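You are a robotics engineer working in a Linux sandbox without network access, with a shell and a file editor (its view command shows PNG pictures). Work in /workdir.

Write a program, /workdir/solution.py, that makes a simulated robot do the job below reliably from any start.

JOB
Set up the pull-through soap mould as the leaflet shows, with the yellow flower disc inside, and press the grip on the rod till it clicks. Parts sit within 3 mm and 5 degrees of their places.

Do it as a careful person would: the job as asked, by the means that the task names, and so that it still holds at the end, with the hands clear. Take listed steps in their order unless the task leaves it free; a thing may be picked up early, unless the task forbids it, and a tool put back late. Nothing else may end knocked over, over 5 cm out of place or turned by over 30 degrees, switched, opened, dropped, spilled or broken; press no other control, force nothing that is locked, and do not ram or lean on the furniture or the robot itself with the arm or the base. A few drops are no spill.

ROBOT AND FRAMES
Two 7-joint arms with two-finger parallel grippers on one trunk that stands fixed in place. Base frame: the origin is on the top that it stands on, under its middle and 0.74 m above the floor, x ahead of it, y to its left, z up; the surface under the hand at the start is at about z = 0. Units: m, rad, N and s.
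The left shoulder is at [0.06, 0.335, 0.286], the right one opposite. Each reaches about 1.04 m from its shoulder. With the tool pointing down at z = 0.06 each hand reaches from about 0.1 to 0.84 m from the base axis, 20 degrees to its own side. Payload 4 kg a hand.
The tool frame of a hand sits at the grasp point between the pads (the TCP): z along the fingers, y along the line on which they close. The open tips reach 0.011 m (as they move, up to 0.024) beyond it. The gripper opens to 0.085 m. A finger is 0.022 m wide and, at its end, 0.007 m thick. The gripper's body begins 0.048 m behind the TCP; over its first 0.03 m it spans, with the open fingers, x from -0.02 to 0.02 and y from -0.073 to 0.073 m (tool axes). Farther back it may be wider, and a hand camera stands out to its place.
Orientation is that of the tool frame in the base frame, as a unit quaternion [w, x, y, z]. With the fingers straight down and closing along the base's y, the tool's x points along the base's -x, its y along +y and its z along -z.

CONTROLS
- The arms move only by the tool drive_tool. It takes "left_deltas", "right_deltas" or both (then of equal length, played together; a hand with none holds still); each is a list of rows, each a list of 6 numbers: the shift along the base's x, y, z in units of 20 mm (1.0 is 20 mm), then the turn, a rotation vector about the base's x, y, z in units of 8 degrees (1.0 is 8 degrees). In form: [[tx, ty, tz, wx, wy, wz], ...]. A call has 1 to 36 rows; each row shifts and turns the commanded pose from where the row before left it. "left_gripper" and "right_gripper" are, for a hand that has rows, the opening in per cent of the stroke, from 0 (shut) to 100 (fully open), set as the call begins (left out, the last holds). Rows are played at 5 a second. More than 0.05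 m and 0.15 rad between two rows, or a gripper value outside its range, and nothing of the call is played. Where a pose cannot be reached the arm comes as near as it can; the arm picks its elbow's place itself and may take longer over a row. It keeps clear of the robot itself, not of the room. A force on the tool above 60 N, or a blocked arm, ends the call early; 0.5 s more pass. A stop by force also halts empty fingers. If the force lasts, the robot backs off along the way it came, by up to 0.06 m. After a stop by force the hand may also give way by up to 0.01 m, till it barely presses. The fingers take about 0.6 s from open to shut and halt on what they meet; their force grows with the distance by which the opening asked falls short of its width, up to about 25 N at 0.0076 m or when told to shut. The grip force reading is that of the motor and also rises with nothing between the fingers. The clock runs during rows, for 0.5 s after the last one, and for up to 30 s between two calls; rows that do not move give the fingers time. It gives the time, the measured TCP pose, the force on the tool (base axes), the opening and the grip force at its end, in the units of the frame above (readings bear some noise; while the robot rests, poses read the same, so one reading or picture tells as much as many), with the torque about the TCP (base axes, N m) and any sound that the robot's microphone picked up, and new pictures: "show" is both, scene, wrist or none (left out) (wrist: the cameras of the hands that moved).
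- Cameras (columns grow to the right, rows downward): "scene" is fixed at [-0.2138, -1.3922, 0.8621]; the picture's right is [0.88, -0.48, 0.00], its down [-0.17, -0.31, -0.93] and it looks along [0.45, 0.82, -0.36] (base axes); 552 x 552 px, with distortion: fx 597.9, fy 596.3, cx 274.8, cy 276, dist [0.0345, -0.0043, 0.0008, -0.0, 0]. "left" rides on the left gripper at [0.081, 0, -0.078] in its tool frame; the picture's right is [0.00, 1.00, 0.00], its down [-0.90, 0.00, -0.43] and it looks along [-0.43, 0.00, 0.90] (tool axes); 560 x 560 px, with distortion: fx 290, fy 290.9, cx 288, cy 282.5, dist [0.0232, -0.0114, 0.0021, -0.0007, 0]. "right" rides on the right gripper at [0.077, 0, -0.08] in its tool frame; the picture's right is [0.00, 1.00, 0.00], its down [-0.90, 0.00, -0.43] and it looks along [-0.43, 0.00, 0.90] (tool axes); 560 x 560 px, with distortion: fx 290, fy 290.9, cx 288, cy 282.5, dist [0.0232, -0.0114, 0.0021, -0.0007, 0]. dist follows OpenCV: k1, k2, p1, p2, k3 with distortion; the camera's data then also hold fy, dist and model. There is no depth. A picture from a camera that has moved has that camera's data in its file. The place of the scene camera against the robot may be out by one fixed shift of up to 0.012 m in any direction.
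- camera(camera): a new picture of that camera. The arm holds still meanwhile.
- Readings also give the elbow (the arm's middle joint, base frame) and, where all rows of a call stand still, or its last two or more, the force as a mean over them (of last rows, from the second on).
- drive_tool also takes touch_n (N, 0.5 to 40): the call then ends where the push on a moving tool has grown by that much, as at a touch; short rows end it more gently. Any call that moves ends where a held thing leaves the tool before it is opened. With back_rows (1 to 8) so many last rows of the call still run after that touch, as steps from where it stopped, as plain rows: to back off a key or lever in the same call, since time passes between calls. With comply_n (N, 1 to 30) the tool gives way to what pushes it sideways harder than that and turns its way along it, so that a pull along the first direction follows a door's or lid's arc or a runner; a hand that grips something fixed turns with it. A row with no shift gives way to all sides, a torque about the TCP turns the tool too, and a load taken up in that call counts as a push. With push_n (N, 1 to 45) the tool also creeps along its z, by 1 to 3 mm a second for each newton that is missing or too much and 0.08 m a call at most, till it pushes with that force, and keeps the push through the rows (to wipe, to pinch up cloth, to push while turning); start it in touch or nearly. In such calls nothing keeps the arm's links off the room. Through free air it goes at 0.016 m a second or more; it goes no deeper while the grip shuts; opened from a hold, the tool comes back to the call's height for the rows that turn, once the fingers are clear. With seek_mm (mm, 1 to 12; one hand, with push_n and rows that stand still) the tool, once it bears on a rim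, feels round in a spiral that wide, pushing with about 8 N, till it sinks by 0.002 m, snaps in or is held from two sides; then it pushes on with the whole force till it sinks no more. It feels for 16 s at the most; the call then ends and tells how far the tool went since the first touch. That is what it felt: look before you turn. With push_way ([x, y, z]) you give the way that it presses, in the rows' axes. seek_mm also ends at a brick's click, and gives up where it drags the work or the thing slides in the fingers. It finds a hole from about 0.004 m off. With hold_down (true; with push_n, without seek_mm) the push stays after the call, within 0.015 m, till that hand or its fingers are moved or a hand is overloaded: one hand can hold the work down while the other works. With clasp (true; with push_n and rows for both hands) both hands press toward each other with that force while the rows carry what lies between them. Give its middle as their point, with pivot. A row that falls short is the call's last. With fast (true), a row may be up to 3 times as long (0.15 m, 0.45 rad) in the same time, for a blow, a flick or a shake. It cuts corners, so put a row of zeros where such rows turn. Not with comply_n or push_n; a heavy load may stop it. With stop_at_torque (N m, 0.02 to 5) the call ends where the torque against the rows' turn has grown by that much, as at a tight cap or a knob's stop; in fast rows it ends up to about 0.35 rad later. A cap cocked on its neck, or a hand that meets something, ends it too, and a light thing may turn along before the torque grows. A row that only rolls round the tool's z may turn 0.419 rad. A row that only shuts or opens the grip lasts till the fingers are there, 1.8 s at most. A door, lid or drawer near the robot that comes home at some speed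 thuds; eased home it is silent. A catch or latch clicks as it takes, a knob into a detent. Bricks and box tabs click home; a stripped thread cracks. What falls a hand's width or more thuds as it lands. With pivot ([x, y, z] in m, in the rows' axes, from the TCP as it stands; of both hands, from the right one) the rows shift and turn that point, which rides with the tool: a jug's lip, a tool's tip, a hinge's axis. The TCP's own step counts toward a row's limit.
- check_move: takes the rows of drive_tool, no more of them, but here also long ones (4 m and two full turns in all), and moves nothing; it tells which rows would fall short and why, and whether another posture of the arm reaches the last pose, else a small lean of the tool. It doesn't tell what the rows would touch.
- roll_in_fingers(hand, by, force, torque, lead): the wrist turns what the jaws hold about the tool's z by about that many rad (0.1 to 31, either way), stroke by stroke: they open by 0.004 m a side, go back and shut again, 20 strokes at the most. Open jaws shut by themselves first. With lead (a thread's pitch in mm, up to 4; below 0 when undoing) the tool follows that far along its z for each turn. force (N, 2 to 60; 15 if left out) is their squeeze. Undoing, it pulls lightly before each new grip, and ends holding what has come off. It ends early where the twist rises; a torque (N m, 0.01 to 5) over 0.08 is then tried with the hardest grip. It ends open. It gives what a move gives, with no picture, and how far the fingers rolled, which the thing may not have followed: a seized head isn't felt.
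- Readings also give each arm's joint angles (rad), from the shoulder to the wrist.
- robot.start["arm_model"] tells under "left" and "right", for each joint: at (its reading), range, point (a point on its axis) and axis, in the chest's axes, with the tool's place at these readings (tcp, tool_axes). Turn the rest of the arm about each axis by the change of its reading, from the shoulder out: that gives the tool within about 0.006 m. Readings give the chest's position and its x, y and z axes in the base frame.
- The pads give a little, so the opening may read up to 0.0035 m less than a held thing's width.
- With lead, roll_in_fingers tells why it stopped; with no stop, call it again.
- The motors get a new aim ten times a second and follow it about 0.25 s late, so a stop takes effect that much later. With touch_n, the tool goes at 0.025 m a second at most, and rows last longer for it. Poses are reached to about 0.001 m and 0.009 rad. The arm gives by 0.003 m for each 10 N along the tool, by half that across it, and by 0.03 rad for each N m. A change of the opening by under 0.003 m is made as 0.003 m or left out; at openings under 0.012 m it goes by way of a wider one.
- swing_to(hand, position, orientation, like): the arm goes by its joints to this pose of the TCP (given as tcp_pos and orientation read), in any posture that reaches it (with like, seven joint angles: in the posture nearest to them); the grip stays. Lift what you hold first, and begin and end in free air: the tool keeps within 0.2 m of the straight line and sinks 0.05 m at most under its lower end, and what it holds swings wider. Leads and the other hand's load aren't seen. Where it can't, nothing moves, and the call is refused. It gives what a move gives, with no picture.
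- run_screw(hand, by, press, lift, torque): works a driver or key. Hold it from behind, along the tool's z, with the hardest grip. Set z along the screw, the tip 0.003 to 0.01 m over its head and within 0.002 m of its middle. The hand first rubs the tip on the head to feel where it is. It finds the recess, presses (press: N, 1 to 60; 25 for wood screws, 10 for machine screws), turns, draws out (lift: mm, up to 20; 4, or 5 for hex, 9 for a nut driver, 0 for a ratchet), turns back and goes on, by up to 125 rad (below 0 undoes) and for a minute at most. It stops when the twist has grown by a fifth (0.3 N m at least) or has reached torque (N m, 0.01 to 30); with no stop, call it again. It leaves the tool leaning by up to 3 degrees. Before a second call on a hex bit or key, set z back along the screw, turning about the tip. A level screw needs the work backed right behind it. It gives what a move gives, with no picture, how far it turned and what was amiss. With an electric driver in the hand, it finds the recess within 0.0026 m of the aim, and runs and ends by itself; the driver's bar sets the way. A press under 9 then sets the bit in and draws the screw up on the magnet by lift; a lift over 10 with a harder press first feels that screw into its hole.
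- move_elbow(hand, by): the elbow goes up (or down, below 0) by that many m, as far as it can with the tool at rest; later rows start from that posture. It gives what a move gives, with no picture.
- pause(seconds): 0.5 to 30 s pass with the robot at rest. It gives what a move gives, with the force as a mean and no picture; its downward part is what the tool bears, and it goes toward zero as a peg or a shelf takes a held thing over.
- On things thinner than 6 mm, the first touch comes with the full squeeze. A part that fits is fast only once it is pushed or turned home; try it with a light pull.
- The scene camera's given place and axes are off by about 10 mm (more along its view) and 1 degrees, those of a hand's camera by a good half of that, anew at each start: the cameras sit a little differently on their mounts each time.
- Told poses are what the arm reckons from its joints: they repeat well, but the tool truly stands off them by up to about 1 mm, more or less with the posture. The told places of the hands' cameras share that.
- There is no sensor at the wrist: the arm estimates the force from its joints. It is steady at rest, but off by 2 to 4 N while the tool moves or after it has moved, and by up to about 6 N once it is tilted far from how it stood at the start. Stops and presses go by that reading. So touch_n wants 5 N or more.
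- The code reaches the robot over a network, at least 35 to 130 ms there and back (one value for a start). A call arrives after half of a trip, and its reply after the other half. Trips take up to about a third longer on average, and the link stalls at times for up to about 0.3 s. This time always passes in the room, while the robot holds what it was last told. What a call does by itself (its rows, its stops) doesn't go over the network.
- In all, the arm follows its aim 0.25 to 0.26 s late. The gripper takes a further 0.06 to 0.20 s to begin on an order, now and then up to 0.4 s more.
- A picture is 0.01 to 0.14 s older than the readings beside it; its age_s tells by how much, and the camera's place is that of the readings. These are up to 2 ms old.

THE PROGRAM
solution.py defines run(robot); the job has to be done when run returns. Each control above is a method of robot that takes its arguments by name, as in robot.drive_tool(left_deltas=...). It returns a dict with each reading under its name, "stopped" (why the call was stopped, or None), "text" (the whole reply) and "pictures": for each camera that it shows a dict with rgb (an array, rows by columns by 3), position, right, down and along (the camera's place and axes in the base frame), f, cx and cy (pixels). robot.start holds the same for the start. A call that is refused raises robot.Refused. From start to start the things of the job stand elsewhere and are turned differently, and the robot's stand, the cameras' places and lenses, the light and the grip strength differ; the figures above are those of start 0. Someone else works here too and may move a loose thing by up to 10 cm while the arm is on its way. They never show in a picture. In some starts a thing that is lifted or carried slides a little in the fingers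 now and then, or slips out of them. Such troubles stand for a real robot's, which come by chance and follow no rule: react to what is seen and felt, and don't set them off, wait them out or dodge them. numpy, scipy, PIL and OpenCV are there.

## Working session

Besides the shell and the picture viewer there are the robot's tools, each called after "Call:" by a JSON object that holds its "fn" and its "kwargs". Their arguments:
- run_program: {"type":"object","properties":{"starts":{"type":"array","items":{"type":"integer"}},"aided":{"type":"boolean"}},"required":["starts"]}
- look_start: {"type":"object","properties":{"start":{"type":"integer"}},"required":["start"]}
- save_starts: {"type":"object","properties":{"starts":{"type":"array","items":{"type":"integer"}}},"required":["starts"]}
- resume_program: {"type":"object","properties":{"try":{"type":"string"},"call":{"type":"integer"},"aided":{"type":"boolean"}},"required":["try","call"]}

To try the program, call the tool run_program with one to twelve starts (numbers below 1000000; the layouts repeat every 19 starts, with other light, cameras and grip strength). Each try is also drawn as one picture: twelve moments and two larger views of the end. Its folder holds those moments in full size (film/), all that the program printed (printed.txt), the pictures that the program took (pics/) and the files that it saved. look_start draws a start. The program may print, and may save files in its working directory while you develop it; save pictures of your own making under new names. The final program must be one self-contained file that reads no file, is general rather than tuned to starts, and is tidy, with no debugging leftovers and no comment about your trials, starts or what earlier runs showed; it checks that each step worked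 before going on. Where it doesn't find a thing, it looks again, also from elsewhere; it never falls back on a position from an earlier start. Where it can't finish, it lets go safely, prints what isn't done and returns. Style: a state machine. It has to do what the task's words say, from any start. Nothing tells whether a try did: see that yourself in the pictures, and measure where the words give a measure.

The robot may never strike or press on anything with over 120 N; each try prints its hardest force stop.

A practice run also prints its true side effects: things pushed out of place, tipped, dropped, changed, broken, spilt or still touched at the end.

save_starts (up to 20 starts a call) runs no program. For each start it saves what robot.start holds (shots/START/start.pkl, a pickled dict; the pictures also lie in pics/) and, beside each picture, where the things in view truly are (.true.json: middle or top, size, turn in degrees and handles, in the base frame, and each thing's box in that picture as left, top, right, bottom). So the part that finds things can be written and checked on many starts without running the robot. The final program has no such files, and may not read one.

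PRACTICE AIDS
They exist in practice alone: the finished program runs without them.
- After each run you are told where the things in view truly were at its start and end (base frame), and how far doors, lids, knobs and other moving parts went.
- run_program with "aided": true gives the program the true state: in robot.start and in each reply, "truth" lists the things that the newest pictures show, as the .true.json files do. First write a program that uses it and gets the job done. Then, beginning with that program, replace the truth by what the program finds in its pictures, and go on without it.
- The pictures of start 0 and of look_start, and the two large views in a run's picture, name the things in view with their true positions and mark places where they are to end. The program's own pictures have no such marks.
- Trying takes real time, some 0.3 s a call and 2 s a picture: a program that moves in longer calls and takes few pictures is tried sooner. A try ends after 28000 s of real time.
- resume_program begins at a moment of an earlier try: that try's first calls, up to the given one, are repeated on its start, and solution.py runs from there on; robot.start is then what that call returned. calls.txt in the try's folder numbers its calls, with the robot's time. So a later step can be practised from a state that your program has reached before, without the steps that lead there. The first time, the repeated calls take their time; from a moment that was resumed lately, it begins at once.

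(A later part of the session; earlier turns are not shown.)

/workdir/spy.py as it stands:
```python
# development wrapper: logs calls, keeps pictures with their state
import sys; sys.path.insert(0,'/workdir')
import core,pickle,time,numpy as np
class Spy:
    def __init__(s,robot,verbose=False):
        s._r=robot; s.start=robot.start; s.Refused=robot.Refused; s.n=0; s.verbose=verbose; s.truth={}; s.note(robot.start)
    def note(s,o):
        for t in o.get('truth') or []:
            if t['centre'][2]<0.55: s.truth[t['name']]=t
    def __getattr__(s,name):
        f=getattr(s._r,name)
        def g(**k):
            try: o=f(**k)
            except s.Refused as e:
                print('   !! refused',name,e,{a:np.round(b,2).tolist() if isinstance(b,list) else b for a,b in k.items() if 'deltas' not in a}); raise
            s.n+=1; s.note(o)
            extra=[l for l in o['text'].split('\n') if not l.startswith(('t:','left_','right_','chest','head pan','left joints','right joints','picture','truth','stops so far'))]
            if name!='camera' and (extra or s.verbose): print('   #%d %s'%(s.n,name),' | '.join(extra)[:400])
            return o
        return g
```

```bash
cd /workdir && cat src/e_plan.py src/f_hand.py
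```

```text
# ----------------------------------------------------------------------------
# Obstacles and paths
# ----------------------------------------------------------------------------

class Block:
    """A box as an obstacle; extra is clearance that it asks for beyond the usual."""

    def __init__(self, frame, half, extra=0.0):
        self.frame, self.inward, self.half, self.extra = frame, inverse(frame), np.array(half), extra

    @classmethod
    def between(cls, low, high, frame=np.eye(4), extra=0.0):
        low, high = np.array(low), np.array(high)
        return cls(frame @ pose((low + high) / 2), (high - low) / 2, extra)

    def distance(self, points):
        over = np.abs(apply(self.inward, points)) - self.half
        return np.linalg.norm(np.maximum(over, 0), axis=-1) + np.minimum(over.max(axis=-1), 0) - self.extra


class Drum:
    """A cylinder along the z of its frame as an obstacle."""

    def __init__(self, frame, radius, low, high, extra=0.0):
        self.inward = inverse(frame @ pose(UP * (low + high) / 2))
        self.radius, self.half, self.extra = radius, (high - low) / 2, extra

    def distance(self, points):
        local = apply(self.inward, points)
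        out, over = np.hypot(local[..., 0], local[..., 1]) - self.radius, np.abs(local[..., 2]) - self.half
        return np.hypot(np.maximum(out, 0), np.maximum(over, 0)) + np.minimum(np.maximum(out, over), 0) - self.extra


class Balls:
    """An arm's links as an obstacle."""

    def __init__(self, centres, radii):
        self.centres, self.radii = centres, radii

    def distance(self, points):
        square = (points ** 2).sum(axis=-1)[..., None] - 2 * points @ self.centres.T + (self.centres ** 2).sum(axis=-1)
        return (np.sqrt(np.maximum(square, 0)) - self.radii).min(axis=-1)


def solids(body, extra=0.0):
    """A body as obstacles."""
    shape = body.shape
    drums = [Drum(body.pose, r * MM, low * MM, high * MM, extra)
             for r, low, high in DRUMS.get(body.name, [(shape.radius / MM, 0, shape.height / MM)])]
    return drums if shape.plate is None else drums + [Block.between(*shape.plate, body.pose, extra)]


def hand_points(opening, pitch):
    """Points on the hand's surface in the tool frame."""
    return np.vstack([box_points(frame, half, pitch * (1 if half.min() < 0.012 else 1.6))
                      for frame, half in hand_boxes(opening)])


def clearance(obstacles, tools, points):
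    """For each tool pose, the least distance of its points from the obstacles."""
    placed = points @ tools[:, :3, :3].transpose(0, 2, 1) + tools[:, None, :3, 3]
    middle = (points.min(axis=0) + points.max(axis=0)) / 2
    bound = np.linalg.norm(points - middle, axis=1).max()
    middles = tools[:, :3, :3] @ middle + tools[:, :3, 3]
    least = np.full(len(tools), 0.05)
    for obstacle in obstacles:
        near = obstacle.distance(middles) < bound + 0.05
        if near.any():
            least[near] = np.minimum(least[near], obstacle.distance(placed[near]).min(axis=1))
    return least


class Space:
    """Tells how much room one arm has, with its hand and load, among given obstacles."""

    def __init__(self, kinematics, obstacles, points):
        self.kinematics, self.obstacles, self.points = kinematics, obstacles, points
        self.pedestal = pedestal(kinematics)

    def links_room(self, q):
        tools, centres, radii = self.kinematics.links(q)
        room = np.min([(o.distance(centres) - radii).min(axis=1) for o in self.obstacles], axis=0)
        room = np.minimum(room, (self.pedestal.distance(centres[:, 12:]) - radii[12:]).min(axis=1))
        hand = np.concatenate([tools[:, None, :3, 3] + tools[:, None, :3, :3] @ p
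                               for p in ([0, 0, -0.02], [0.06, 0, -0.1], [0, 0, -0.1])], axis=1)
        fold = np.linalg.norm(hand[:, :, None] - centres[:, None, :7], axis=3).min(axis=(1, 2)) - 0.11
        return np.minimum(room, fold), tools

    def room(self, q):
        room, tools = self.links_room(q)
        return np.minimum(room, clearance(self.obstacles + [self.pedestal], tools, self.points))

    def options(self, runs, posture, penalty=0.0):
        """The runs of tool poses that the arm can follow, best first, as (cost, run's index, first posture)."""
        kinematics = self.kinematics
        hand_room = np.full(len(runs), np.inf)
        for step in reversed(range(runs.shape[1])):
            free = hand_room > MM
            hand_room[free] = np.minimum(hand_room[free], clearance(self.obstacles + [self.pedestal], runs[free, step], self.points))
        free = np.flatnonzero(hand_room > MM)
        q, index, swivel = kinematics.solve(runs[free, 0])
        if not len(q):
            return []
        index = free[index]
        first = q = kinematics.follow(q, runs[index, 0])[0]
        good, slack, room = np.ones(len(q), bool), np.full(len(q), 0.4), np.full(len(q), 0.04)
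        for step in range(runs.shape[1]):
            q, reached = kinematics.follow(q, runs[index, step], 3)
            good &= reached
            slack, room = np.minimum(slack, kinematics.slack(q)), np.minimum(room, self.links_room(q)[0])
        cost = ((penalty + 100 * np.maximum(0.015 - hand_room, 0))[index] + 40 * (0.04 - room) + 5 * (0.4 - slack)
                + np.abs(swivel) / 80 + 0.25 * np.abs((first - posture) * JOINT_WEIGHT).sum(axis=1))
        good &= (slack > 0.1) & (room > 0.01)
        return [(cost[i], index[i], first[i]) for i in np.argsort(cost) if good[i]]

    def path(self, start, goal, rounds, margin=0.02):
        """Postures joined by free straight lines in joint space, or None."""
        ends = np.array([start, goal])
        room_at_ends = self.room(ends)

        def free(a, b):
            count = int(np.abs((b - a) * JOINT_WEIGHT).sum() / 0.025) + 2
            line = a + (b - a) * np.linspace(0, 1, count)[:, None]
            from_ends = np.abs((line[:, None] - ends) * JOINT_WEIGHT).sum(axis=2)
            needed = np.minimum(margin, (room_at_ends - 0.002 + 0.08 * from_ends).min(axis=1))
            return all((self.room(line[part]) >= needed[part]).all()
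                       for part in (slice(count // 2 % 6, None, 6), slice(None)))

        if free(start, goal):
            return [start, goal]
        random = np.random.default_rng(0)
        low, high = self.kinematics.limits.T + [[0.08], [-0.08]]
        trees = [[(start, None)], [(goal, None)]]

        def nearest(tree, q):
            return min(tree, key=lambda node: norm((node[0] - q) * JOINT_WEIGHT))

        def branch(node):
            return [node[0]] + (branch(node[1]) if node[1] else [])

        for i in range(rounds):
            tree, other = trees[i % 2], trees[1 - i % 2]
            aim = start + (goal - start) * random.random() + random.normal(0, 0.3 + 0.6 * i / 250, 7)
            if i < 12 or i % 10 < 2:
                aim = tree[random.integers(len(tree))][0]
                lifted = shifted(self.kinematics.forward(aim[None])[0][0], random.normal([0, 0, 0.09], 0.04))
                aim = self.kinematics.follow(aim[None], lifted[None], 3)[0][0]
            aim = np.clip(aim, low, high)
            near = nearest(tree, aim)
            step = near[0] + (aim - near[0]) * min(1, 0.3 / max(norm((aim - near[0]) * JOINT_WEIGHT), 1e-6))
            if not free(near[0], step):
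                continue
            tree.append((step, near))
            meeting = nearest(other, step)
            if free(step, meeting[0]):
                route = branch(tree[-1])[::-1] + branch(meeting)
                route = route[::-1] if i % 2 else route
                short, at = [route[0]], 0
                while at < len(route) - 1:
                    at = next(k for k in range(len(route) - 1, at, -1) if k == at + 1 or free(route[at], route[k]))
                    short.append(route[at])
                return short
        return None


JOINT_WEIGHT = np.array([0.35, 0.45, 0.3, 0.4, 0.25, 0.3, 0.1])
DRUMS = {"foot": [(42.3, 0, 38)], "rod": [(8, 0, 4), (3, 0, 186)], "spout": [(10, 0, 15), (22, 15, 28), (28, 28, 47)],
         **{name: [(21.5, 0, 3), (7.5, 0, 17)] for name in ("disc", "star", "wheel")}}


def pedestal(kinematics):
    return Drum(pose(kinematics.shoulder * [1, 1, 0]), 0.048, 0, 0.3)


def standing_things(leaflet):
    """The robot's mast and the leaflet's stand; leaflet is the sheet's frame at the middle of its lower edge."""
    return [Block.between((-0.12, -0.045, 0), (0.08, 0.045, 0.14)),
            Block.between((-0.03, -0.03, 0), (0.03, 0.03, 0.85), pose((0, 0, 0.1), about("y", -11)), extra=0.005),
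            Block.between((-0.006, -0.22, 0), (0.2, 0.22, 0.335), leaflet)]


def room(leaflet):
    """The bench, the shelf above it and the furniture around it."""
    shelf = leaflet[0, 3] - 0.045
    return [Block.between((-2, -2, -1), (2, 2, 0)),
            Block.between((shelf, -2, 0.6), (2, 2, 2)),
            Block.between((shelf, -2, 0.48), (2, -0.38, 2)),
            Block.between((shelf, 0.62, 0.48), (2, 2, 2)),
            Block.between((shelf + 0.22, -2, 0), (2, 2, 2)),
            Block.between((-2, -2, 0), (-0.35, 2, 2)),
            Block.between((-2, 0.71, 0), (2, 2, 2)),
            Block.between((-2, -2, 0), (2, -0.46, 0.22))]


def fixtures(board):
    """The kit's board, with the rod's cradle and the ring on it; board is the frame under the board's middle."""
    return [Block.between((-0.13, -0.29, 0), (0.13, 0.29, BOARD_TOP), board),
            Drum(board @ pose((-0.02, -0.22, 0)), 0.0185, 0, 0.025, 0.002),
            *(Block(board @ pose((0.094, y, 0.018)), (0.015, 0.006, 0.018), 0.002) for y in (-0.11, -0.246))]


# ----------------------------------------------------------------------------
# One arm
# ----------------------------------------------------------------------------

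TOUCHED, LET_GO = "as much as was asked", "left the tool"


class Trouble(Exception):
    """A step did not go as planned."""


class Refusal(Trouble):
    """The robot refused a call, and nothing moved."""


class Missing(Trouble):
    """A thing is not where it was thought to be."""

    def __init__(self, name, why):
        super().__init__(f"the {name} {why}")
        self.name = name


def lined_up(body, place, axis):
    """The body's pose at this place and along this axis, turned as little as can be."""
    return pose(place, swing(body.axis, axis) @ body.pose[:3, :3])


class Hand:
    """An arm with its gripper, its camera and its load; readings is shared by both arms."""

    def __init__(self, robot, readings, side):
        self.robot, self.readings, self.side = robot, readings, side
        self.outward = 1 if side == "left" else -1
        self.kinematics = Kinematics(robot.start, side)
        self.lens = Lens()
        self.load, self.grasp, self.way_out = None, None, []

    def reading(self, name):
        return np.array(self.readings[f"{self.side}_{name}"], float)

    @property
    def pose(self):
        return pose(self.reading("tcp_pos"), Rotation.from_quat(np.roll(self.reading("orientation"), -1)).as_matrix())

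    @property
    def posture(self):
        return self.reading("joint angles")

    @property
    def opening(self):
        return float(self.reading("opening"))

    def boxes(self):
        """The hand as blocks in the base frame."""
        tool = self.pose
        return [Block(tool @ frame, half) for frame, half in hand_boxes(self.opening)]

    def limbs(self):
        """The arm as blocks in the base frame."""
        tool, points, _ = (a[0] for a in self.kinematics.forward(self.posture[None]))
        joints = [self.kinematics.shoulder * [1, 1, 0], points[1], points[3], points[5], apply(tool, -0.145 * UP)]
        return [Block(pose((a + b) / 2, swing(UP, unit(b - a))), (0.048, 0.048, norm(b - a) / 2 + end))
                for a, b, end in zip(joints, joints[1:], (0, 0.05, 0.05, 0))]

    def bulk(self, postures):
        """The arm and its hand in these postures as obstacles."""
        tools, centres, radii = self.kinematics.links(postures)
        return [Balls(centres.reshape(-1, 3), np.tile(radii, len(postures)))] + [
            Block.between((-0.055, -0.075, -0.17), (0.1, 0.075, 0.025), tool) for tool in tools]

    def points(self, opening=None, pitch=0.02):
        """Points on the hand and its load in the tool frame."""
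        points = hand_points(self.opening if opening is None else opening, pitch)
        return np.vstack([points, apply(self.grasp, self.load.shape.skin)]) if self.load else points

    def bringing(self, where):
        """The tool pose that puts the load there."""
        return where @ inverse(self.grasp)

    def call(self, control, **arguments):
        """Use a control; gives why it was stopped, unless that or a lost load is a Trouble."""
        try:
            reply = getattr(self.robot, control)(**arguments)
        except self.robot.Refused as refusal:
            raise Refusal(f"{control} was refused: {refusal}") from None
        self.readings.update(reply)
        stopped = reply["stopped"] or ""
        if self.load:
            self.load.pose = self.pose @ self.grasp
            if self.opening < 0.0025 or LET_GO in stopped:
                body, self.load = self.load, None
                raise Missing(body.name, "slipped out of the fingers")
        if stopped and LET_GO not in stopped and TOUCHED not in stopped:
            raise Trouble(f"the {self.side} arm {stopped}")
        return stopped

    def rows(self, rows, **options):
        return self.call("drive_tool", **{f"{self.side}_deltas": np.asarray(rows, float).tolist()}, **options)

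    def drive(self, goal, pace=0.01, **options):
        """Go straight to the goal by so many m a row; tells whether a touch ended the move."""
        for _ in range(3):
            tool = self.pose
            shift, turn = goal[:3, 3] - tool[:3, 3], rotation_vector(goal[:3, :3] @ tool[:3, :3].T)
            count = min(int(max(norm(shift) / pace, norm(turn) / 0.06)) + 1, 36)
            stopped = self.rows([np.r_[shift / 0.02, np.degrees(turn) / 8] / count] * count, **options)
            if LET_GO not in stopped:
                break
        return TOUCHED in stopped

    def lower(self, guide, heights, axis):
        """Take the load down through these heights on the guide's axis, putting its lower end right at each."""
        for step, height in enumerate(heights):
            goal = self.bringing(lined_up(self.load, guide.at(height), axis))
            self.drive(goal if step == 0 else shifted(self.pose, guide.at(height) - self.load.place), pace=0.008)

    def set_fingers(self, opening):
        self.rows(np.zeros((2, 6)), **{f"{self.side}_gripper": float(np.clip(100 * opening / STROKE, 0, 100))})

    def push(self, force):
        """Press along the fingers till the hand sinks no more."""
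        for _ in range(4):
            before = self.pose[2, 3]
            self.rows(np.zeros((8, 6)), push_n=force)
            if before - self.pose[2, 3] < 0.002:
                return

    def withdraw(self):
        """Go back out of the work the way that was noted on entering it."""
        while self.way_out:
            self.drive(self.way_out.pop())

    def swing_along(self, path):
        """Go through the postures, in pieces short enough for the tool to run nearly straight."""
        for start, goal in zip(path, path[1:]):
            share = np.linspace(0, 1, 9)[:, None]
            places = self.kinematics.forward(start + (goal - start) * share)[0][:, :3, 3]
            bow = np.linalg.norm(places - places[0] - (places[-1] - places[0]) * share, axis=1).max()
            for q in np.linspace(start, goal, int(np.sqrt(bow / 0.045)) + 2)[1:]:
                tool = self.kinematics.forward(q[None])[0][0]
                for _ in range(2):
                    if not self.call("swing_to", hand=self.side, position=tool[:3, 3].tolist(), like=q.tolist(),
                                     orientation=np.roll(Rotation.from_matrix(tool[:3, :3]).as_quat(), 1).tolist()):
                        break
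```

```bash
cd /workdir && cat src/g_cell.py
```

```text
# ----------------------------------------------------------------------------
# The workplace
# ----------------------------------------------------------------------------

# Viewpoints of the left hand over the board, mirrored for the right: azimuth, slant, distance, and aim from its middle.
SURVEY = ((180, 22, 0.41, 0.02, 0.17), (270, 26, 0.38, 0, 0.2), (0, 22, 0.37, -0.08, 0.13), (60, 45, 0.4, -0.04, 0.03))
THINGS = ("foot", "cap", "spout", "disc", "star", "wheel", "pipe", "collar", "grip", "rod")


def eye_at(target, distance, azimuth, slant):
    return target + distance * about("z", azimuth) @ about("y", slant) @ UP


def camera_on(target, distance, azimuth, slant, roll=0):
    """The tool pose whose camera looks at the target from this azimuth, so many degrees off the vertical."""
    axes = leaning(azimuth, slant - angle(CAMERA_VIEW, UP)) @ rotation(CAMERA_VIEW * np.radians(roll))
    return pose(eye_at(target, distance, azimuth, slant) - axes @ CAMERA_PLACE, axes)


def resting(body):
    """Expect the body to stand level on the bench or the board, if it seems to."""
    seen = body.pose
    for level in (0, BOARD_TOP):
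        if body.tilt < 1.5 and abs(body.place[2] - level) < 0.004 and body.name != "foot":
            body.pose = pose([*body.place[:2], level], swing(body.axis, UP) @ seen[:3, :3])
            body.expect((30, 30, 0.15), (0.2, 0.2, 30)).pose = seen
            return body
    return body.expect((30, 30, 30), (30, 30, 30))


class Cell:
    """The two arms, and what is known of the things around them."""

    def __init__(self, robot):
        readings = dict(robot.start)
        self.robot = robot
        self.hands = [Hand(robot, readings, side) for side in SIDES]
        self.things, self.last_seen = {}, {}
        self.board = self.leaflet = None

    def other(self, hand):
        return self.hands[hand is self.hands[0]]

    def screens(self, hands):
        return [block for hand in hands for block in hand.boxes() + hand.limbs()] + (
            standing_things(self.leaflet.pose) if self.leaflet else [])

    def view(self, hand, picture):
        eye = np.array(picture["position"])
        return View(picture, hand.lens, [block for block in self.screens(self.hands) if block.distance(eye) > 0.025])

    def look(self, hand):
        return self.view(hand, self.robot.camera(camera=hand.side)["pictures"][hand.side])

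    def obstacles(self, hand, without=(), other_arm=True, margin=0.003):
        found = room(self.leaflet.pose) + standing_things(self.leaflet.pose) + fixtures(self.board.pose)
        if len(self.things) < len(THINGS):
            found.append(Block.between((0.1, -0.4, 0), (0.7, 0.7, 0.14)))
        for body in self.things.values():
            if body is not hand.load and body not in without:
                found += solids(body, margin * (3 if body.name == "rod" else 1))
        other = self.other(hand)
        found.append(pedestal(other.kinematics))
        return found + (other.bulk(other.posture[None]) if other_arm else [])

    def travel(self, hand, options):
        """Take the hand to the start of the best run that a path leads to, and give that run's index."""
        space = Space(hand.kinematics, self.obstacles(hand), hand.points())
        near_best = [option for option in options[:15] if option[0] < options[0][0] + 1]
        for some, rounds in ((near_best, 0), (near_best[:4], 14), (options[:40:7], 250)):
            for _, index, posture in some:
                path = space.path(hand.posture, posture, rounds)
                if path:
                    with contextlib.suppress(Refusal):
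                        hand.swing_along(path)
                        return index
        raise Trouble(f"there is no free way for the {hand.side} arm")

    def go(self, hand, poses, penalty=0.0, avoid=()):
        """Take the hand to the best of these poses."""
        space = Space(hand.kinematics, self.obstacles(hand) + list(avoid), hand.points())
        poses = np.array(poses)
        penalty = penalty + np.where(clearance(space.obstacles, poses, space.points) < 0.018, 20, 0)
        return self.travel(hand, space.options(poses[:, None], hand.posture, penalty))

    def park(self, hand):
        """Take the hand out to its own side, clear of the work."""
        place = np.array([0.27, 0.1 + 0.41 * hand.outward, 0.28])
        hand.withdraw()
        if norm(hand.pose[:3, 3] - place) > 0.06:
            self.go(hand, [pose(place + UP * up, leaning(azimuth, 0)) for azimuth in range(0, 360, 30) for up in (0, 0.04)])

    def look_from(self, hand, target, azimuth, slant, distance):
        """A view of the target from about there."""
        changes = list(itertools.product((0, -15, 15, -30, 30), (0, 0.03, 0.06)))
        self.go(hand, [camera_on(target, distance + more, azimuth + turn, slant) for turn, more in changes],
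                np.array([abs(turn) / 20 + 30 * more for turn, more in changes]))
        return self.look(hand)

    def look_around(self, hand, bodies, points, slants, avoid=()):
        """Two clear views of these points on the bodies, from sides at about a right angle."""
        target = (points.min(axis=0) + points.max(axis=0)) / 2
        nearest = max(0.2, 2.3 * np.linalg.norm(points - target, axis=1).max())
        screens = self.screens([self.other(hand)])
        others = [body for body in self.things.values() if body not in bodies]
        stands = list(itertools.product((nearest, nearest + 0.05), range(0, 360, 15), slants))
        penalties = np.array([8 * hidden(eye_at(target, *stand), points, screens, others).mean() + 8 * stand[0] for stand in stands])
        rolls = (0, -60, 60, 180)
        poses = [camera_on(target, *stand, roll) for stand in stands for roll in rolls]
        views = []
        for _ in range(2):
            chosen = self.go(hand, poses, np.repeat(penalties, len(rolls)), avoid) // len(rolls)
            penalties += [6 * np.cos(np.radians(stand[1] - stands[chosen][1])) ** 2 for stand in stands]
            views.append(self.look(hand))
        return views

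    def find_sheets(self):
        views = [self.view(hand, self.robot.start["pictures"][hand.side]) for hand in self.hands]
        for view in views:
            view.balance()
        self.board, self.leaflet = (find_sheet(name, views) for name in ("board", "leaflet"))

    def survey(self):
        """Views of the whole board from both hands."""
        views = []
        self.park(self.hands[1])
        for hand in self.hands:
            for azimuth, slant, distance, x, y in SURVEY:
                with contextlib.suppress(Trouble):
                    views.append(self.look_from(hand, self.board.place + [x, y * hand.outward, 0],
                                                azimuth * hand.outward, slant, distance))
            self.park(hand)
        return views

    def calibrate(self, views):
        """Find the things in the views, and with their help how the cameras sit on the hands."""
        lenses = [hand.lens for hand in self.hands]
        marks = [next((body.expect((15, 15, 3), (3, 3, 10)) for body in sketches(name, views, levels=(BOARD_TOP,))
                       if body.tilt < 1), None) for name in ("foot", "cap", "star", "wheel")]
        fit([body for body in marks if body], views, (15, 12, 8, 5, 4, 3), lenses=lenses, play=MM)
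        for name in THINGS:
            body = find(name, views, list(self.things.values()))
            if body:
                self.things[name] = resting(body)
        fit(list(self.things.values()), views, (5, 4, 3, 2, 2), lenses=lenses, play=MM / 2)
        fit([self.board], views, (8, 5, 3), self.things.values(), play=MM)

    def review(self, views, names):
        """Forget those of the named things that the views should show, but do not."""
        for name in [name for name in names if name in self.things]:
            body = copy.copy(self.things[name])
            fit([body.expect((2, 2, 1), (1, 1, 1))], views, (5, 3, 2), self.things.values())
            if body.seen > 60 and body.support < 0.2:
                self.forget(name)

    def forget(self, name):
        if name in self.things:
            self.last_seen[name] = self.things.pop(name).middle

    def search(self, name):
        """Look for a thing where it was last seen, and then over the bench part by part."""
        near = [self.last_seen[name][:2]] if name in self.last_seen else []
        views = []
        for aim in near + [(0.42, 0.45), (0.4, -0.25), (0.25, 0.25), (0.22, -0.05)]:
            hand = min(self.hands, key=lambda hand: (hand.load is not None, (0.1 - aim[1]) * hand.outward))
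            self.park(self.other(hand))
            for azimuth in (180, 270 * hand.outward, 0):
                with contextlib.suppress(Trouble):
                    views.append(self.look_from(hand, np.array([*aim, 0]), azimuth, 22, 0.33))
            body = find(name, views[-6:], list(self.things.values()))
            if body:
                self.things[name] = body
                return views
        raise Trouble(f"the {name} is nowhere to be seen")
```

```bash
cd /workdir && cat src/h_job.py
```

```text
# ----------------------------------------------------------------------------
# The parts
# ----------------------------------------------------------------------------

class Part:
    """How a part is held and where it goes; lengths are given in mm and angles in degrees.

    Its seat is a height in the foot's frame, and it is lined up with each of
    the guides on its way there. The fingers close on its width, with their
    lowest corner at the height low. Each of the leans, best first, tilts the
    hand off the part's axis, with the camera below (+) or above (-). It is let
    go so far over its seat as drop says. A tight part is then pressed home:
    press gives the fingers' opening, the height at which their tips bear on
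    it, and the force in N to begin with.
    """

    def __init__(self, seat, guides, width, low, leans, drop=0, press=None):
        self.seat, self.guides, self.leans = seat * MM, guides, leans
        self.width, self.low, self.drop = width * MM, low * MM, drop * MM
        self.press = press and (press[0] * MM, press[1] * MM, press[2])

    def grasp(self, lean, bite=0.013):
        """The tool's pose in the part's frame."""
        axes = leaning(0, lean)
        height = self.low - bite * axes[2, 2] + 0.011 * abs(axes[2, 0])
        return pose(height * UP - axes[:, 2] * (fingertip(self.width) - bite), axes)


PARTS = {
    "cap": Part(26, ("foot",), 57, 16, (0, -15, 15), press=(12, 7, 35)),
    "rod": Part(30, ("cap",), 6, 100, (-58, -65, -72, 58)),
    "disc": Part(34, ("rod",), 15, 4.5, (38, 43), drop=22),
    "pipe": Part(34, ("rod", "cap"), 50, 80, (-60, 45, 55, -70), press=(41, 120, 28)),
    "collar": Part(141, ("rod", "pipe"), 57, 2.5, (28, 35, 42), press=(26, 17, 32)),
    "spout": Part(141.5, ("rod", "collar"), 56, 31, (0, -15, 15, -30, 30, -45, 45), press=(18, 31, 22)),
    "grip": Part(201, ("rod",), 22, 8, (0, -15, 15), press=(0, 25, 30)),
}
TURNS = np.array([pose(axes=about("z", azimuth)) for azimuth in range(0, 360, 15)])
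RING = np.array([heading(azimuth) for azimuth in range(0, 360, 60)])
GAP = 0.012
SEEN = 0.27


def lifted(poses, heights):
    """Runs through the poses raised by each of the heights."""
    runs = np.repeat(poses[:, None], len(heights), axis=1)
    runs[..., 2, 3] += heights
    return runs


def backed(tools, by):
    return tools @ pose(-UP * by)


def slides(hand):
    """Poses to which the load may have slid and turned between the pads, the unchanged one first."""
    reach = np.linalg.norm(apply(hand.grasp, hand.load.shape.skin), axis=1).max()
    return [hand.pose @ pose((0.008 * x, 0, 0.008 * z), rotation([0, turn * min(0.01 / reach, 0.2), 0])) @ hand.grasp
            for x, z, turn in itertools.product((0, -1, 1), (0, -1, 1), (0, -1, 1))]


def leanings(place):
    """Poses of the rod with its head there, upright at first, and then leaning as far as the pipe lets it."""
    return [pose(place, about("z", azimuth) @ about("y", 2 * step))
            for step in range(5) for azimuth in np.linspace(0, 360, max(5 * step, 1), endpoint=False)]


# ----------------------------------------------------------------------------
# The job
# ----------------------------------------------------------------------------

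class Job(Cell):
    """A state machine: each state is a method that gives the next one."""

    def __init__(self, robot):
        super().__init__(robot)
        self.seated, self.hand, self.name = [], None, None
        self.troubles, self.presses = collections.Counter(), 0

    def run(self, state=None):
        state = state or self.orient
        while state:
            try:
                state = state()
            except Trouble as trouble:
                print(f"{state.__name__} ({self.name}): {trouble}")
                if isinstance(trouble, Missing):
                    self.forget(trouble.name)
                self.troubles[self.name] += 1
                state = self.recover if self.troubles[self.name] <= 4 else None

    # Helpers

    @property
    def part(self):
        return PARTS[self.name]

    @property
    def foot(self):
        return self.things["foot"]

    def loose(self):
        """The names of the things that lie about."""
        held = [hand.load.name for hand in self.hands if hand.load]
        return [name for name in THINGS if name not in self.seated + held]

    def refit(self, bodies, views, reaches=(5, 3, 2, 2)):
        fit(bodies, views, reaches, self.things.values(), play=1.5 * MM)

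    def confirm(self, *bodies):
        for body in bodies:
            if body.support < SEEN:
                raise Missing(body.name, "is not where it was")

    def track_rod(self, views):
        """Fit the rod that stands in the cap."""
        rod = self.things["rod"].expect((1.5, 1.5, 1), (1.5, 1.5, 1))
        trials = leanings(self.foot.at(PARTS["rod"].seat))
        fit_among(rod, trials if "pipe" in self.seated + [self.name] else trials[:6], views, self.things.values())

    def placings(self, hand, grasp):
        """The runs of tool poses that take the part, held like this, down to its seat; and the arm's options."""
        part, guide = self.part, self.things[self.part.guides[0]]
        seated = self.foot.pose @ pose(UP * (part.seat + part.drop)) @ TURNS @ grasp
        rise = guide.at(guide.shape.height + 0.025)[2] - self.foot.at(part.seat + part.drop)[2]
        runs = np.concatenate([lifted(seated, np.linspace(rise, 0, 4)), backed(seated, 0.07)[:, None]], axis=1)
        obstacles = self.obstacles(hand, [self.things[self.name]], other_arm=False, margin=MM / 2)
        space = Space(hand.kinematics, obstacles, hand_points(min(part.width + 0.014, STROKE), 0.012))
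        return runs, space.options(runs, hand.posture)

    def pickings(self, hand):
        """The runs of tool poses that lead to a grasp with which the part can be seated; and the arm's options."""
        part, body = self.part, self.things[self.name]
        frames = [body.pose] + [body.pose @ pose(UP * body.shape.height, about("x", 180))] * (self.name == "pipe")
        tools, costs = [], []
        for rank, lean in enumerate(part.leans):
            options = self.placings(hand, part.grasp(lean))[1]
            for frame in frames if options else ():
                tools.extend(frame @ TURNS @ part.grasp(lean))
                costs += [0.4 * rank + options[0][0]] * len(TURNS)
        return self.reachings(hand, body, np.array(tools), part.width, np.array(costs)) if tools else (None, [])

    def reachings(self, hand, body, tools, width, costs=0.0):
        """The runs down to these grasps on the body, and the arm's options for them."""
        points = np.vstack([hand_points(min(width + 0.024, STROKE), 0.012), hand_points(width, 0.012)])
        neighbours = [solid for thing in self.things.values() if thing is not body for solid in solids(thing)]
        costs = costs + 200 * np.maximum(0.02 - clearance(neighbours, tools, points), 0) + 10 * tools[:, 2, 1] ** 2
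        runs = lifted(tools, (0.07, 0.03, 0))
        space = Space(hand.kinematics, self.obstacles(hand, [body], other_arm=False, margin=MM / 2), points)
        return runs, space.options(runs, hand.posture, costs)

    def take(self, body, plans, width):
        """Close the hand with the best of the plans on the body, looking at it all the way down."""
        plans = [plan for plan in plans if plan[2]]
        if not plans:
            raise Trouble(f"no hand can take the {body.name}")
        hand, runs, options = min(plans, key=lambda plan: plan[2][0][0])
        self.hand = hand
        self.park(self.other(hand))
        hand.set_fingers(width + 0.024)
        tool = runs[self.travel(hand, options), -1]
        hand.way_out = [hand.pose]
        for height in (0.03, 0.003, 0):
            middle, axis, view = body.middle, body.axis, self.look(hand)
            self.refit([body.expect((5, 5, 0.3), (0.3, 0.3, 3))], [view], (9, 5, 3, 2, 2))
            self.confirm(body)
            tool = pose(body.middle, swing(axis, body.axis)) @ shifted(tool, -middle)
            if hand.drive(shifted(tool, UP * height), touch_n=12):
                raise Missing(body.name, "could not be reached")
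        hand.set_fingers(0)
        if abs(hand.opening - width) > 0.004:
            hand.set_fingers(width + 0.024)
            raise Missing(body.name, "did not come between the fingers")
        hand.load, hand.grasp = body, inverse(hand.pose) @ body.pose
        hand.way_out = [shifted(hand.pose, UP * 0.07)]

    def let_go(self, width):
        hand = self.hand
        hand.load, hand.way_out = None, [backed(hand.pose, 0.07)]
        hand.set_fingers(width + 0.014)
        hand.withdraw()
        hand.set_fingers(STROKE)

    # States

    def orient(self):
        """Find the board and the leaflet, draw back from the shelf, and find the things."""
        self.find_sheets()
        for hand in self.hands:
            hand.drive(shifted(hand.pose, [-0.05, 0, 0]), pace=0.02)
        self.calibrate(self.survey())
        return self.choose

    def choose(self):
        """Decide on the next step."""
        for name in self.loose():
            if name not in self.things:
                self.review(self.search(name), self.loose())
                return self.choose
        self.name = next((name for name in PARTS if name not in self.seated), None)
        if self.name is None:
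            return self.finish
        if self.hand and self.hand.load:
            return self.carry
        return self.level_foot if self.foot.tilt > 1 and not self.seated else self.fetch

    def level_foot(self):
        """Lift the foot by the wall of its socket, and set it wholly flat on the board."""
        foot, board = self.foot, self.board
        shifts = np.mgrid[-0.1:0.1:0.005, -0.1:0.1:0.005, 0:1].reshape(3, -1).T
        inside = (board.shape.plate[1, :2] - np.abs(apply(inverse(board.pose), foot.place + shifts)[:, :2])).min(axis=1)
        flat = lined_up(foot, [*foot.place[:2], BOARD_TOP], UP)
        things = fixtures(board.pose)[1:] + [s for body in self.things.values() if body is not foot for s in solids(body)]
        room_left = clearance(things, np.array([shifted(flat, shift) for shift in shifts]), foot.shape.skin)
        cost = np.linalg.norm(shifts, axis=1) + 3 * np.maximum(0.04 - inside, 0) + 2 * np.maximum(0.02 - room_left, 0)
        flat = shifted(flat, shifts[np.argmin(cost + (room_left < 0.004))])
        tools = foot.pose @ TURNS @ pose((0, 0.0352, 0.028 + fingertip(0.014)), leaning(0, 0))
        tools = np.vstack([tools, tools @ pose(axes=about("z", 180))])
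        self.take(foot, [(hand, *self.reachings(hand, foot, tools, 0.014, 100 * tools[:, 2, 3])) for hand in self.hands], 0.014)
        hand = self.hand
        for where in (lined_up(foot, [*foot.place[:2], BOARD_TOP + 0.012], UP), shifted(flat, UP * 0.012)):
            hand.drive(hand.bringing(where), pace=0.005)
            print("   foot", hand.reading("force"), hand.opening)
        hand.drive(hand.bringing(flat), pace=0.003)
        self.let_go(0.014)
        views = self.look_around(hand, [foot], apply(foot.pose, foot.shape.skin[::7]), (30, 45))
        self.refit([foot.expect((8, 8, 2), (2, 2, 8))], views, (12, 8, 5, 3, 2, 2))
        self.confirm(foot)
        if foot.tilt > 1:
            raise Trouble("the foot does not stand level")
        return self.choose

    def fetch(self):
        """Take the next part and lift it."""
        body = self.things[self.name]
        self.take(body, [(hand, *self.pickings(hand)) for hand in self.hands], self.part.width)
        hand = self.hand
        if self.name == "pipe" and inverse(hand.grasp)[2, 3] < body.shape.height / 2:
            hand.grasp = hand.grasp @ pose(UP * body.shape.height, about("x", 180))
        hand.withdraw()
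        return self.carry

    def carry(self):
        """Bring the part over the mould, and line it up with one guide after the other as the other hand sees them."""
        hand, body, axis = self.hand, self.hand.load, self.foot.axis
        runs, options = self.placings(hand, inverse(hand.grasp))
        run = runs[self.travel(hand, options)]
        hand.way_out = [hand.pose]
        postures = [hand.posture[None]]
        for tool in run:
            postures.append(hand.kinematics.follow(postures[-1], tool[None])[0])
        swept = hand.bulk(np.vstack(postures[2:]))
        for guide in (self.things[name] for name in self.part.guides):
            top = guide.shape.height
            if guide.name != self.part.guides[0]:
                hand.lower(guide, [top + GAP], axis)
            points = np.vstack([apply(thing.pose, RING * min(thing.shape.radius, 0.02) + UP * height)
                                for thing, height in ((body, 0), (body, 0.015), (guide, top), (guide, top - 0.015))])
            views = self.look_around(self.other(hand), [body, guide], points, (55, 70), swept)
            own = [self.look(hand)]
            fit_among(body.expect((5, 2, 5), (1, 10, 2), hand.pose[:3, :3]), slides(hand), views + own, self.things.values())
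            if guide.name == "rod":
                self.track_rod(views)
            else:
                self.refit([guide.expect((3, 3, 1), (0.3, 0.3, 3))], views, (7, 5, 3))
            self.refit([body, guide], views, (2, 2))
            self.confirm(guide)
            if body.support < SEEN:
                raise Trouble(f"the {body.name} cannot be made out in the hand")
            hand.grasp = inverse(hand.pose) @ body.pose
            hand.lower(guide, top + np.array([0.01, 0.007, 0.004, 0.001]), guide.axis if self.name == "disc" else axis)
        return self.seat

    def seat(self):
        """Take the part down to its seat, as far as it goes with a light push, and let go."""
        hand, part, guide = self.hand, self.part, self.things[self.part.guides[-1]]
        body = hand.load
        end = part.seat + part.drop - (self.foot.axis @ (guide.place - self.foot.place))
        hand.lower(guide, np.arange(guide.shape.height - 0.004, end + 0.02, -0.04) if part.drop else [], guide.axis)
        goal = shifted(hand.pose, guide.at(end - (0.004 if part.press else 0.001)) - body.place)
        hand.drive(goal, pace=0.004, touch_n=12 if part.press else 8)
        self.let_go(part.width)
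        self.park(self.other(hand))
        self.presses = 0
        return self.press if part.press else self.inspect

    def press(self):
        """Press the part home with the fingertips, harder each time."""
        hand, part, body = self.hand, self.part, self.things[self.name]
        opening, height, force = part.press
        proud = max(self.foot.axis @ (body.place - self.foot.place) - part.seat, 0)
        centre = body.at(height) - self.foot.axis * proud
        home = pose(centre, self.foot.pose[:3, :3]) @ pose(UP * fingertip(opening), leaning(0, 0))
        runs = lifted(home @ TURNS, (0.09, 0.045, proud + 0.005))
        hand.set_fingers(opening)
        space = Space(hand.kinematics, self.obstacles(hand, [body], margin=MM / 2), hand.points(pitch=0.012))
        run = runs[self.travel(hand, space.options(runs, hand.posture))]
        hand.way_out = [hand.pose]
        if not hand.drive(shifted(run[-1], UP * 0.005), touch_n=12):
            hand.drive(run[-1])
        for newtons in (12, min(force + 8 * self.presses, 45)):
            hand.push(newtons)
            print("   press", newtons, np.round(1000 * (hand.pose - home)[:3, 3], 1), hand.reading("force"), hand.opening)
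        self.presses += 1
        hand.withdraw()
        hand.set_fingers(STROKE)
        return self.inspect

    def inspect(self):
        """Measure where the part sits in the foot's frame."""
        part, body, foot = self.part, self.things[self.name], self.foot
        rod = self.things["rod"]
        body.pose = lined_up(body, foot.at(part.seat), foot.axis)
        shown = [foot, body] + [rod] * ("rod" in self.seated)
        points = np.vstack([apply(thing.pose, thing.shape.skin[::7]) for thing in shown])
        views = self.look_around(self.hand, shown, points, (35, 45) if self.name == "disc" else (50, 65))
        self.refit([foot.expect((3, 3, 1), (0.3, 0.3, 3))], views, (7, 5, 3, 2))
        self.confirm(foot)
        for name in self.seated:
            self.things[name].pose = lined_up(self.things[name], foot.at(PARTS[name].seat), foot.axis)
        if "rod" in self.seated:
            self.track_rod(views)
        trials = [lined_up(body, foot.at(part.seat + proud), foot.axis) for proud in np.arange(0, 0.025, 0.004)]
        fit_among(body.expect((2, 2, 4), (1, 1, 3)), trials, views, self.things.values())
        self.refit(shown, views, (2, 2))
        self.confirm(body)
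        offset = apply(inverse(foot.pose), body.place) - UP * part.seat
        print("RESULT", self.name, np.round(offset * 1000, 1), round(angle(body.axis, foot.axis), 1))
        if offset[2] > 0.002 and part.press and self.presses < 3:
            return self.press
        if norm(offset[:2]) > 0.003 or offset[2] > 0.003 or angle(body.axis, foot.axis) > 5:
            raise Trouble(f"the {self.name} does not sit in its place")
        self.seated.append(self.name)
        self.review(views, self.loose())
        return self.choose

    def recover(self):
        """Get both hands out of the way, and go on from what is known."""
        for hand in sorted(self.hands, key=lambda hand: hand is self.hand):
            self.park(hand)
            if not hand.load:
                hand.set_fingers(STROKE)
        return self.choose

    def finish(self):
        for hand in self.hands:
            self.park(hand)
        print("The mould is set up.")


def run(robot):
    Job(robot).run()
```

```bash
cd /workdir && cat dbg.py dev_stub.py build.py dv.py mont.py; ls; ls runs; cat runs/019_start5/log.txt | tail -60
```

```text
# development hooks: overlays and state dumps
import sys; sys.path.insert(0,'/workdir')
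import core
from core import *
from spy import Spy
from dv import draw,NAMES
import pickle,time,functools
np.set_printoptions(suppress=True,linewidth=200)
N=[0]
def mm(v): return (np.asarray(v)*1000).round(1).tolist()
def hook(robot,pics=True,dump=False):
    def report(tag,job,bodies,before,views):
        N[0]+=1
        s='  %s%d #%d'%(tag,N[0],robot.n)
        for b,p in zip(bodies,before):
            t=next((t for n,t in robot.truth.items() if NAMES.get(n)==b.name),None)
            s+=' | %s d%s %.1f° t%.1f s%.2f/%d'%(b.name,mm(b.middle-apply(p,UP*b.shape.height/2)),angle(b.axis,p[:3,2]),b.tilt,b.support,b.seen)
            if t: s+=' err%s T%d'%(mm(b.middle-t['centre']),t['tilt'])
        print(s.replace(', ',' '))
        if pics and tag=='fit':
            c=bodies[0].at(0.01) if len(bodies)<2 or bodies[0].name!='foot' else bodies[1].at(bodies[1].shape.height*.7)
            for i,v in enumerate(views):
                im=draw(v,list(bodies),float(np.clip(norm(v.pose[:3,3]-c)*12,1.0,3)),c,others=list(job.things.values()))
                cv2.imwrite('fit%03d_%d.jpg'%(N[0],i),im)
            if dump: pickle.dump(dict(views=[light(v) for v in views],names=[b.name for b in bodies],before=before,things={n:b.pose for n,b in job.things.items()},truth=dict(robot.truth)),open('fit%03d.pkl'%N[0],'wb'))
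    orig=Job.refit
    def refit(self,bodies,views,*a,**k):
        before=[b.pose.copy() for b in bodies]; r=orig(self,bodies,views,*a,**k); report('fit',self,bodies,before,views); return r
    Job.refit=refit
    fa=core.fit_among
    def fit_among(body,trials,views,others):
        fa(body,trials,views,others); report('among',None,[body],[trials[0]],views)
    core.fit_among=fit_among
    t0=time.time()
    for st in STATES:
        def wrap(f):
            @functools.wraps(f)
            def g(self):
                save(self,'s%04d'%robot.n,f.__name__)
                print('== %s %s %s #%d t%.0f real %.0f'%(f.__name__,self.name,self.hand and self.hand.side,robot.n,self.hands[0].readings['t'],time.time()-t0))
                return f(self)
            return g
        if hasattr(Job,st): setattr(Job,st,wrap(getattr(Job,st)))
STATES='orient choose level_foot fetch carry seat press inspect recover finish give_up hand_over set_aside'.split()
def light(v):
    v=copy.copy(v); v.image=v.image.astype(np.uint8); v.likenesses={}; v.tint=v.brightness=v.grid=None; v.lens=copy.copy(v.lens); return v
def heavy(v):
    v.image=v.image.astype(np.float32); logs=np.log(cv2.GaussianBlur(v.image,(0,0),0.8)+8)
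    v.tint,v.brightness=logs[...,::2]-logs[...,1:2],logs.mean(axis=2); v.grid=np.mgrid[2:560:4,2:560:4][::-1].reshape(2,-1).T; return v
def save(job,name,state):
    if job.board is None: return
    own={k:v for k,v in vars(job).items() if k not in('robot','hands','things','board','leaflet','hand')}
    pickle.dump(dict(things={n:b.pose for n,b in job.things.items()},board=job.board.pose,leaflet=job.leaflet.pose,own=own,state=state,hand=job.hand and job.hand.side,
        hands=[(h.lens,h.load and h.load.name,h.grasp,h.way_out) for h in job.hands],n=job.robot.n,arm_model=job.robot.start['arm_model']),open(name+'.pkl','wb'))
def load(robot,path):
    d=pickle.load(open(path,'rb')); robot.start.setdefault('arm_model',d['arm_model']); job=Job(robot); robot.n=d['n']
    job.things={n:Body(n,p) for n,p in d['things'].items()}; job.board=Body('board',d['board']); job.leaflet=Body('leaflet',d['leaflet'])
    for h,(l,n,g,w) in zip(job.hands,d['hands']): h.lens=l; h.load=job.things.get(n); h.grasp=g; h.way_out=w
    vars(job).update(d['own']); job.hand=d['hand'] and job.hands[SIDES.index(d['hand'])]
    return job,getattr(job,d['state'])
def quiet(f):
    # keeps the log in a file so that the tool's reply stays short
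    def g(robot):
        out=sys.stdout
        with open('log.txt','w',buffering=1) as sys.stdout:
            try: f(robot)
            finally: sys.stdout=out
        L=open('log.txt').read().split('\n'); print('\n'.join(l[:150] for l in L if l and not l.startswith((' ','==','RESULT'))))
    return g
import sys; sys.path.insert(0,'/workdir')
from dbg import *
@quiet
def run(robot):
    robot=Spy(robot); hook(robot,dump=True); Job(robot).run()
import glob,sys
src=''.join(open(f).read() for f in sorted(glob.glob('/workdir/src/*.py')))
open('/workdir/core.py','w').write(src)
if len(sys.argv)>1: open('/workdir/solution.py','w').write(src)
from core import *
import pickle
from mont import mont
def q2R(q): return Rotation.from_quat([q[1],q[2],q[3],q[0]]).as_matrix()
NAMES={'column mould foot':'foot','mould end cap':'cap','pull rod':'rod','flower pattern disc':'disc','mould pipe':'pipe','guide collar':'collar','pouring spout':'spout','rod grip':'grip','star pattern disc':'star','wheel pattern disc':'wheel','column mould kit board':'board','leaflet':'leaflet'}
def load2(path):
    d=pickle.load(open(path,'rb')); lenses={k:Lens() for k in SIDES}; views=[]
    for s in d['shots']:
        f,h=s['screens']; keep=h[:,1]<0.2
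        views.append(View(s['pic'],lenses[s['side']],(f[keep],h[keep])))
    return d,lenses,views
def draw(view,bodies,zoom=1,crop=None,gain=1.3,size=560,others=None):
    im=cv2.convertScaleAbs(view.image[:,:,::-1],alpha=gain)
    x0=y0=0
    if crop is not None:
        c=view.project(crop); h=size/zoom/2; x0,y0=c[0]-h,c[1]-h
    M=np.array([[zoom,0,-x0*zoom],[0,zoom,-y0*zoom]],float)
    im=cv2.warpAffine(im,M,(size,size),flags=cv2.INTER_CUBIC)
    for b in bodies:
        e=b.edges(view,others or bodies)
        if e is None: continue
        for u in e[1]: cv2.circle(im,tuple(np.round((u-[x0,y0])*zoom*16).astype(int)),16 if zoom>1 else 8,(255,0,255),-1,cv2.LINE_AA,4)
    return im
import sys,cv2,numpy as np
def mont(files,out,cols=3,scale=1.0,labels=None):
    ims=[]
    for i,f in enumerate(files):
        im=cv2.imread(f) if isinstance(f,str) else f.copy()
        im=cv2.resize(im,(int(560*scale),int(560*scale)),interpolation=cv2.INTER_AREA if scale<1 else cv2.INTER_CUBIC)
        lab=labels[i] if labels else (f[-34:] if isinstance(f,str) else str(i))
        cv2.putText(im,lab,(3,14),0,0.45,(0,255,255),1)
        ims.append(im)
    while len(ims)%cols: ims.append(np.zeros_like(ims[0]))
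    cv2.imwrite(out,np.vstack([np.hstack(ims[i:i+cols]) for i in range(0,len(ims),cols)]))
if __name__=='__main__':
    mont(sys.argv[4:],sys.argv[1],int(sys.argv[2]),float(sys.argv[3]))
__pycache__
build.py
colours.pkl
colours2.pkl
core.py
dbg.py
dev2.py
dev_stub.py
devlib.py
dv.py
kin.py
mont.py
pics
refs.pkl
runs
shots
show_truth.py
solution.py
spy.py
src
start0
t1.py
t10.py
t11.py
t12.py
t13.py
t14.py
t15.py
t2.py
t3.py
t4.py
t5.py
t6.py
t7.py
t8.py
t9.py
tri.py
v
002_start5
003_start5
004_start6
005_start6
006_start6
007_start6
008_start7
009_start19
009_start20
010_start20
011_start20
012_start24
013_start38
013_start39
013_start40
013_start41
013_start42
013_start43
013_start44
013_start45
013_start46
013_start47
014_start42
014_start48
014_start49
014_start50
014_start51
014_start52
014_start53
014_start54
014_start55
014_start56
015_start6
016_start6
017_start6
018_start5
019_start12
019_start5
019_start7
  fit20 #107 | disc d[0.1 0.2 0.0] 0.1° t0.2 s0.61/307 err[-0.4 0.8 -0.4] T0
  fit21 #109 | disc d[0.0 -0.6 0.0] 0.2° t0.1 s0.40/329 err[-0.4 0.2 -0.4] T0
== carry disc left #112 t230 real 250
  among22 #122 | disc d[-0.2 0.2 0.3] 0.1° t0.1 s0.57/529 err[-0.7 0.2 0.5] T0
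  among23 #122 | rod d[-1.2 1.0 0.3] 0.6° t0.6 s0.70/294 err[-1.4 0.7 -0.5] T0
  fit24 #122 | disc d[-0.2 0.3 -0.5] 0.1° t0.1 s0.54/274 err[-0.9 0.4 0.0] T0 | rod d[0.2 -0.2 -0.1] 0.0° t0.6 s0.71/292 err[-1.2 0.5 -0.5] T0
== seat disc left #126 t252 real 284
== inspect disc left #135 t270 real 303
  fit25 #139 | foot d[-0.5 0.3 -0.6] 0.1° t0.1 s0.66/567 err[-0.7 0.9 -1.3] T0
  among26 #139 | rod d[0.6 -0.2 0.0] 0.1° t0.1 s0.61/285 err[-0.1 0.7 -1.3] T0
  among27 #139 | disc d[-0.4 0.3 1.3] 0.2° t0.1 s0.38/211 err[-1.0 0.3 -0.6] T0
  fit28 #139 | foot d[-0.2 -0.1 -0.0] 0.1° t0.2 s0.66/569 err[-0.8 0.8 -1.4] T0 | disc d[-0.0 0.1 0.1] 0.0° t0.1 s0.39/213 err[-1.1 0.4 -0.5] T0 | rod d[-0.3 0.2 0.1] 0.0° t0.1 s0.59/282 err[-0.4 0.9 -1.2] T0
RESULT disc [-0.3  0.6  1.3] 0.3
== choose disc left #139 t280 real 313
== fetch pipe left #139 t280 real 313
  fit29 #144 | pipe d[-0.3 -1.4 0.0] 0.2° t0.1 s0.63/348 err[-0.8 0.1 0.0] T0
  fit30 #146 | pipe d[0.5 -0.4 0.0] 0.1° t0.1 s0.46/406 err[-0.3 -0.3 0.1] T0
  fit31 #148 | pipe d[-0.1 0.0 0.0] 0.2° t0.3 s0.45/270 err[-0.4 -0.3 0.1] T0
== carry pipe left #151 t302 real 333
  among32 #159 | pipe d[-0.1 0.6 0.6] 0.5° t0.8 s0.38/503 err[-0.8 0.4 0.2] T1
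  among33 #159 | rod d[-0.6 0.9 0.0] 1.0° t1.0 s0.70/252 err[-1.4 1.7 -1.4] T0
  fit34 #159 | pipe d[0.1 0.0 -0.2] 0.3° t0.9 s0.32/251 err[-0.7 0.4 0.1] T1 | rod d[-0.2 0.1 0.1] 0.0° t1.1 s0.70/252 err[-1.6 1.8 -1.3] T0
  among35 #169 | pipe d[-0.2 -0.7 0.3] 0.3° t0.4 s0.44/551 err[-0.6 -0.4 0.3] T0
  fit36 #169 | cap d[-1.0 1.1 0.6] 0.1° t0.1 s0.48/209 err[-1.6 1.0 -0.7] T0
  fit37 #169 | pipe d[0.4 -0.1 -0.6] 0.0° t0.4 s0.49/273 err[-0.2 -0.5 -0.3] T0 | cap d[0.5 -0.3 -0.0] 0.1° t0.1 s0.43/206 err[-1.1 0.7 -0.7] T0
== seat pipe left #173 t334 real 381
   #174 drive_tool stopped in row 4 (left hand): the force on the tool changed by as much as was asked; the commanded pose now lies on the row's line, as far along as the tool got
== press pipe left #178 t343 real 390
   press 12 [ 1.6 -0.8 11.3] [ 0.8  3.2 12.7] 0.0417
   press 28 [ 1.8 -1.9  0.1] [-3.1  4.1 28.3] 0.0403
   #189 drive_tool stopped in row 3 (left hand): the held thing left the tool; the commanded pose is now the measured one
== inspect pipe left #191 t370 real 429
  fit38 #196 | foot d[0.3 -0.8 -0.0] 0.1° t0.3 s0.59/571 err[-0.5 0.0 -1.4] T0
  among39 #196 | rod d[-0.2 0.7 -0.0] 0.3° t0.3 s0.62/122 err[-0.6 0.7 -1.4] T0
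  among40 #196 | pipe d[-0.3 1.2 2.5] 0.3° t0.1 s0.59/304 err[-0.4 0.3 1.1] T0
  fit41 #196 | foot d[-0.4 -0.3 0.3] 0.0° t0.3 s0.57/574 err[-0.9 -0.3 -1.0] T0 | pipe d[0.1 -0.7 -0.7] 0.1° t0.1 s0.59/300 err[-0.3 -0.5 0.4] T0 | rod d[-0.0 -0.3 -0.4] 0.1° t0.3 s0.62/118 err[-0.6 0.3 -1.8] T0
RESULT pipe [0.6 0.7 1.5] 0.3
== choose pipe left #196 t383 real 441
== fetch collar left #196 t383 real 441
  fit42 #200 | collar d[0.1 0.3 0.0] 0.0° t0.0 s0.59/228 err[-0.8 0.2 -0.6] T0
  fit43 #202 | collar d[0.1 0.2 0.0] 0.1° t0.1 s0.54/284 err[-0.8 0.4 -0.6] T0
  fit44 #204 | collar d[0.1 -0.1 0.0] 0.1° t0.2 s0.55/301 err[-0.7 0.3 -0.5] T0
== carry collar left #207 t401 real 458
carry (collar): there is no free way for the right arm
== recover collar left #209 t406 real 471
== choose collar left #213 t422 real 488
== carry collar left #213 t422 real 488
carry (collar): there is no free way for the right arm
== recover collar left #216 t429 real 502
== choose collar left #220 t444 real 519
== carry collar left #220 t444 real 519
carry (collar): there is no free way for the right arm
== recover collar left #224 t452 real 535
== choose collar left #228 t467 real 552
== carry collar left #228 t467 real 552
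carry (collar): there is no free way for the right arm
== recover collar left #231 t474 real 566
== choose collar left #235 t489 real 583
== carry collar left #235 t489 real 583
carry (collar): there is no free way for the right arm
```

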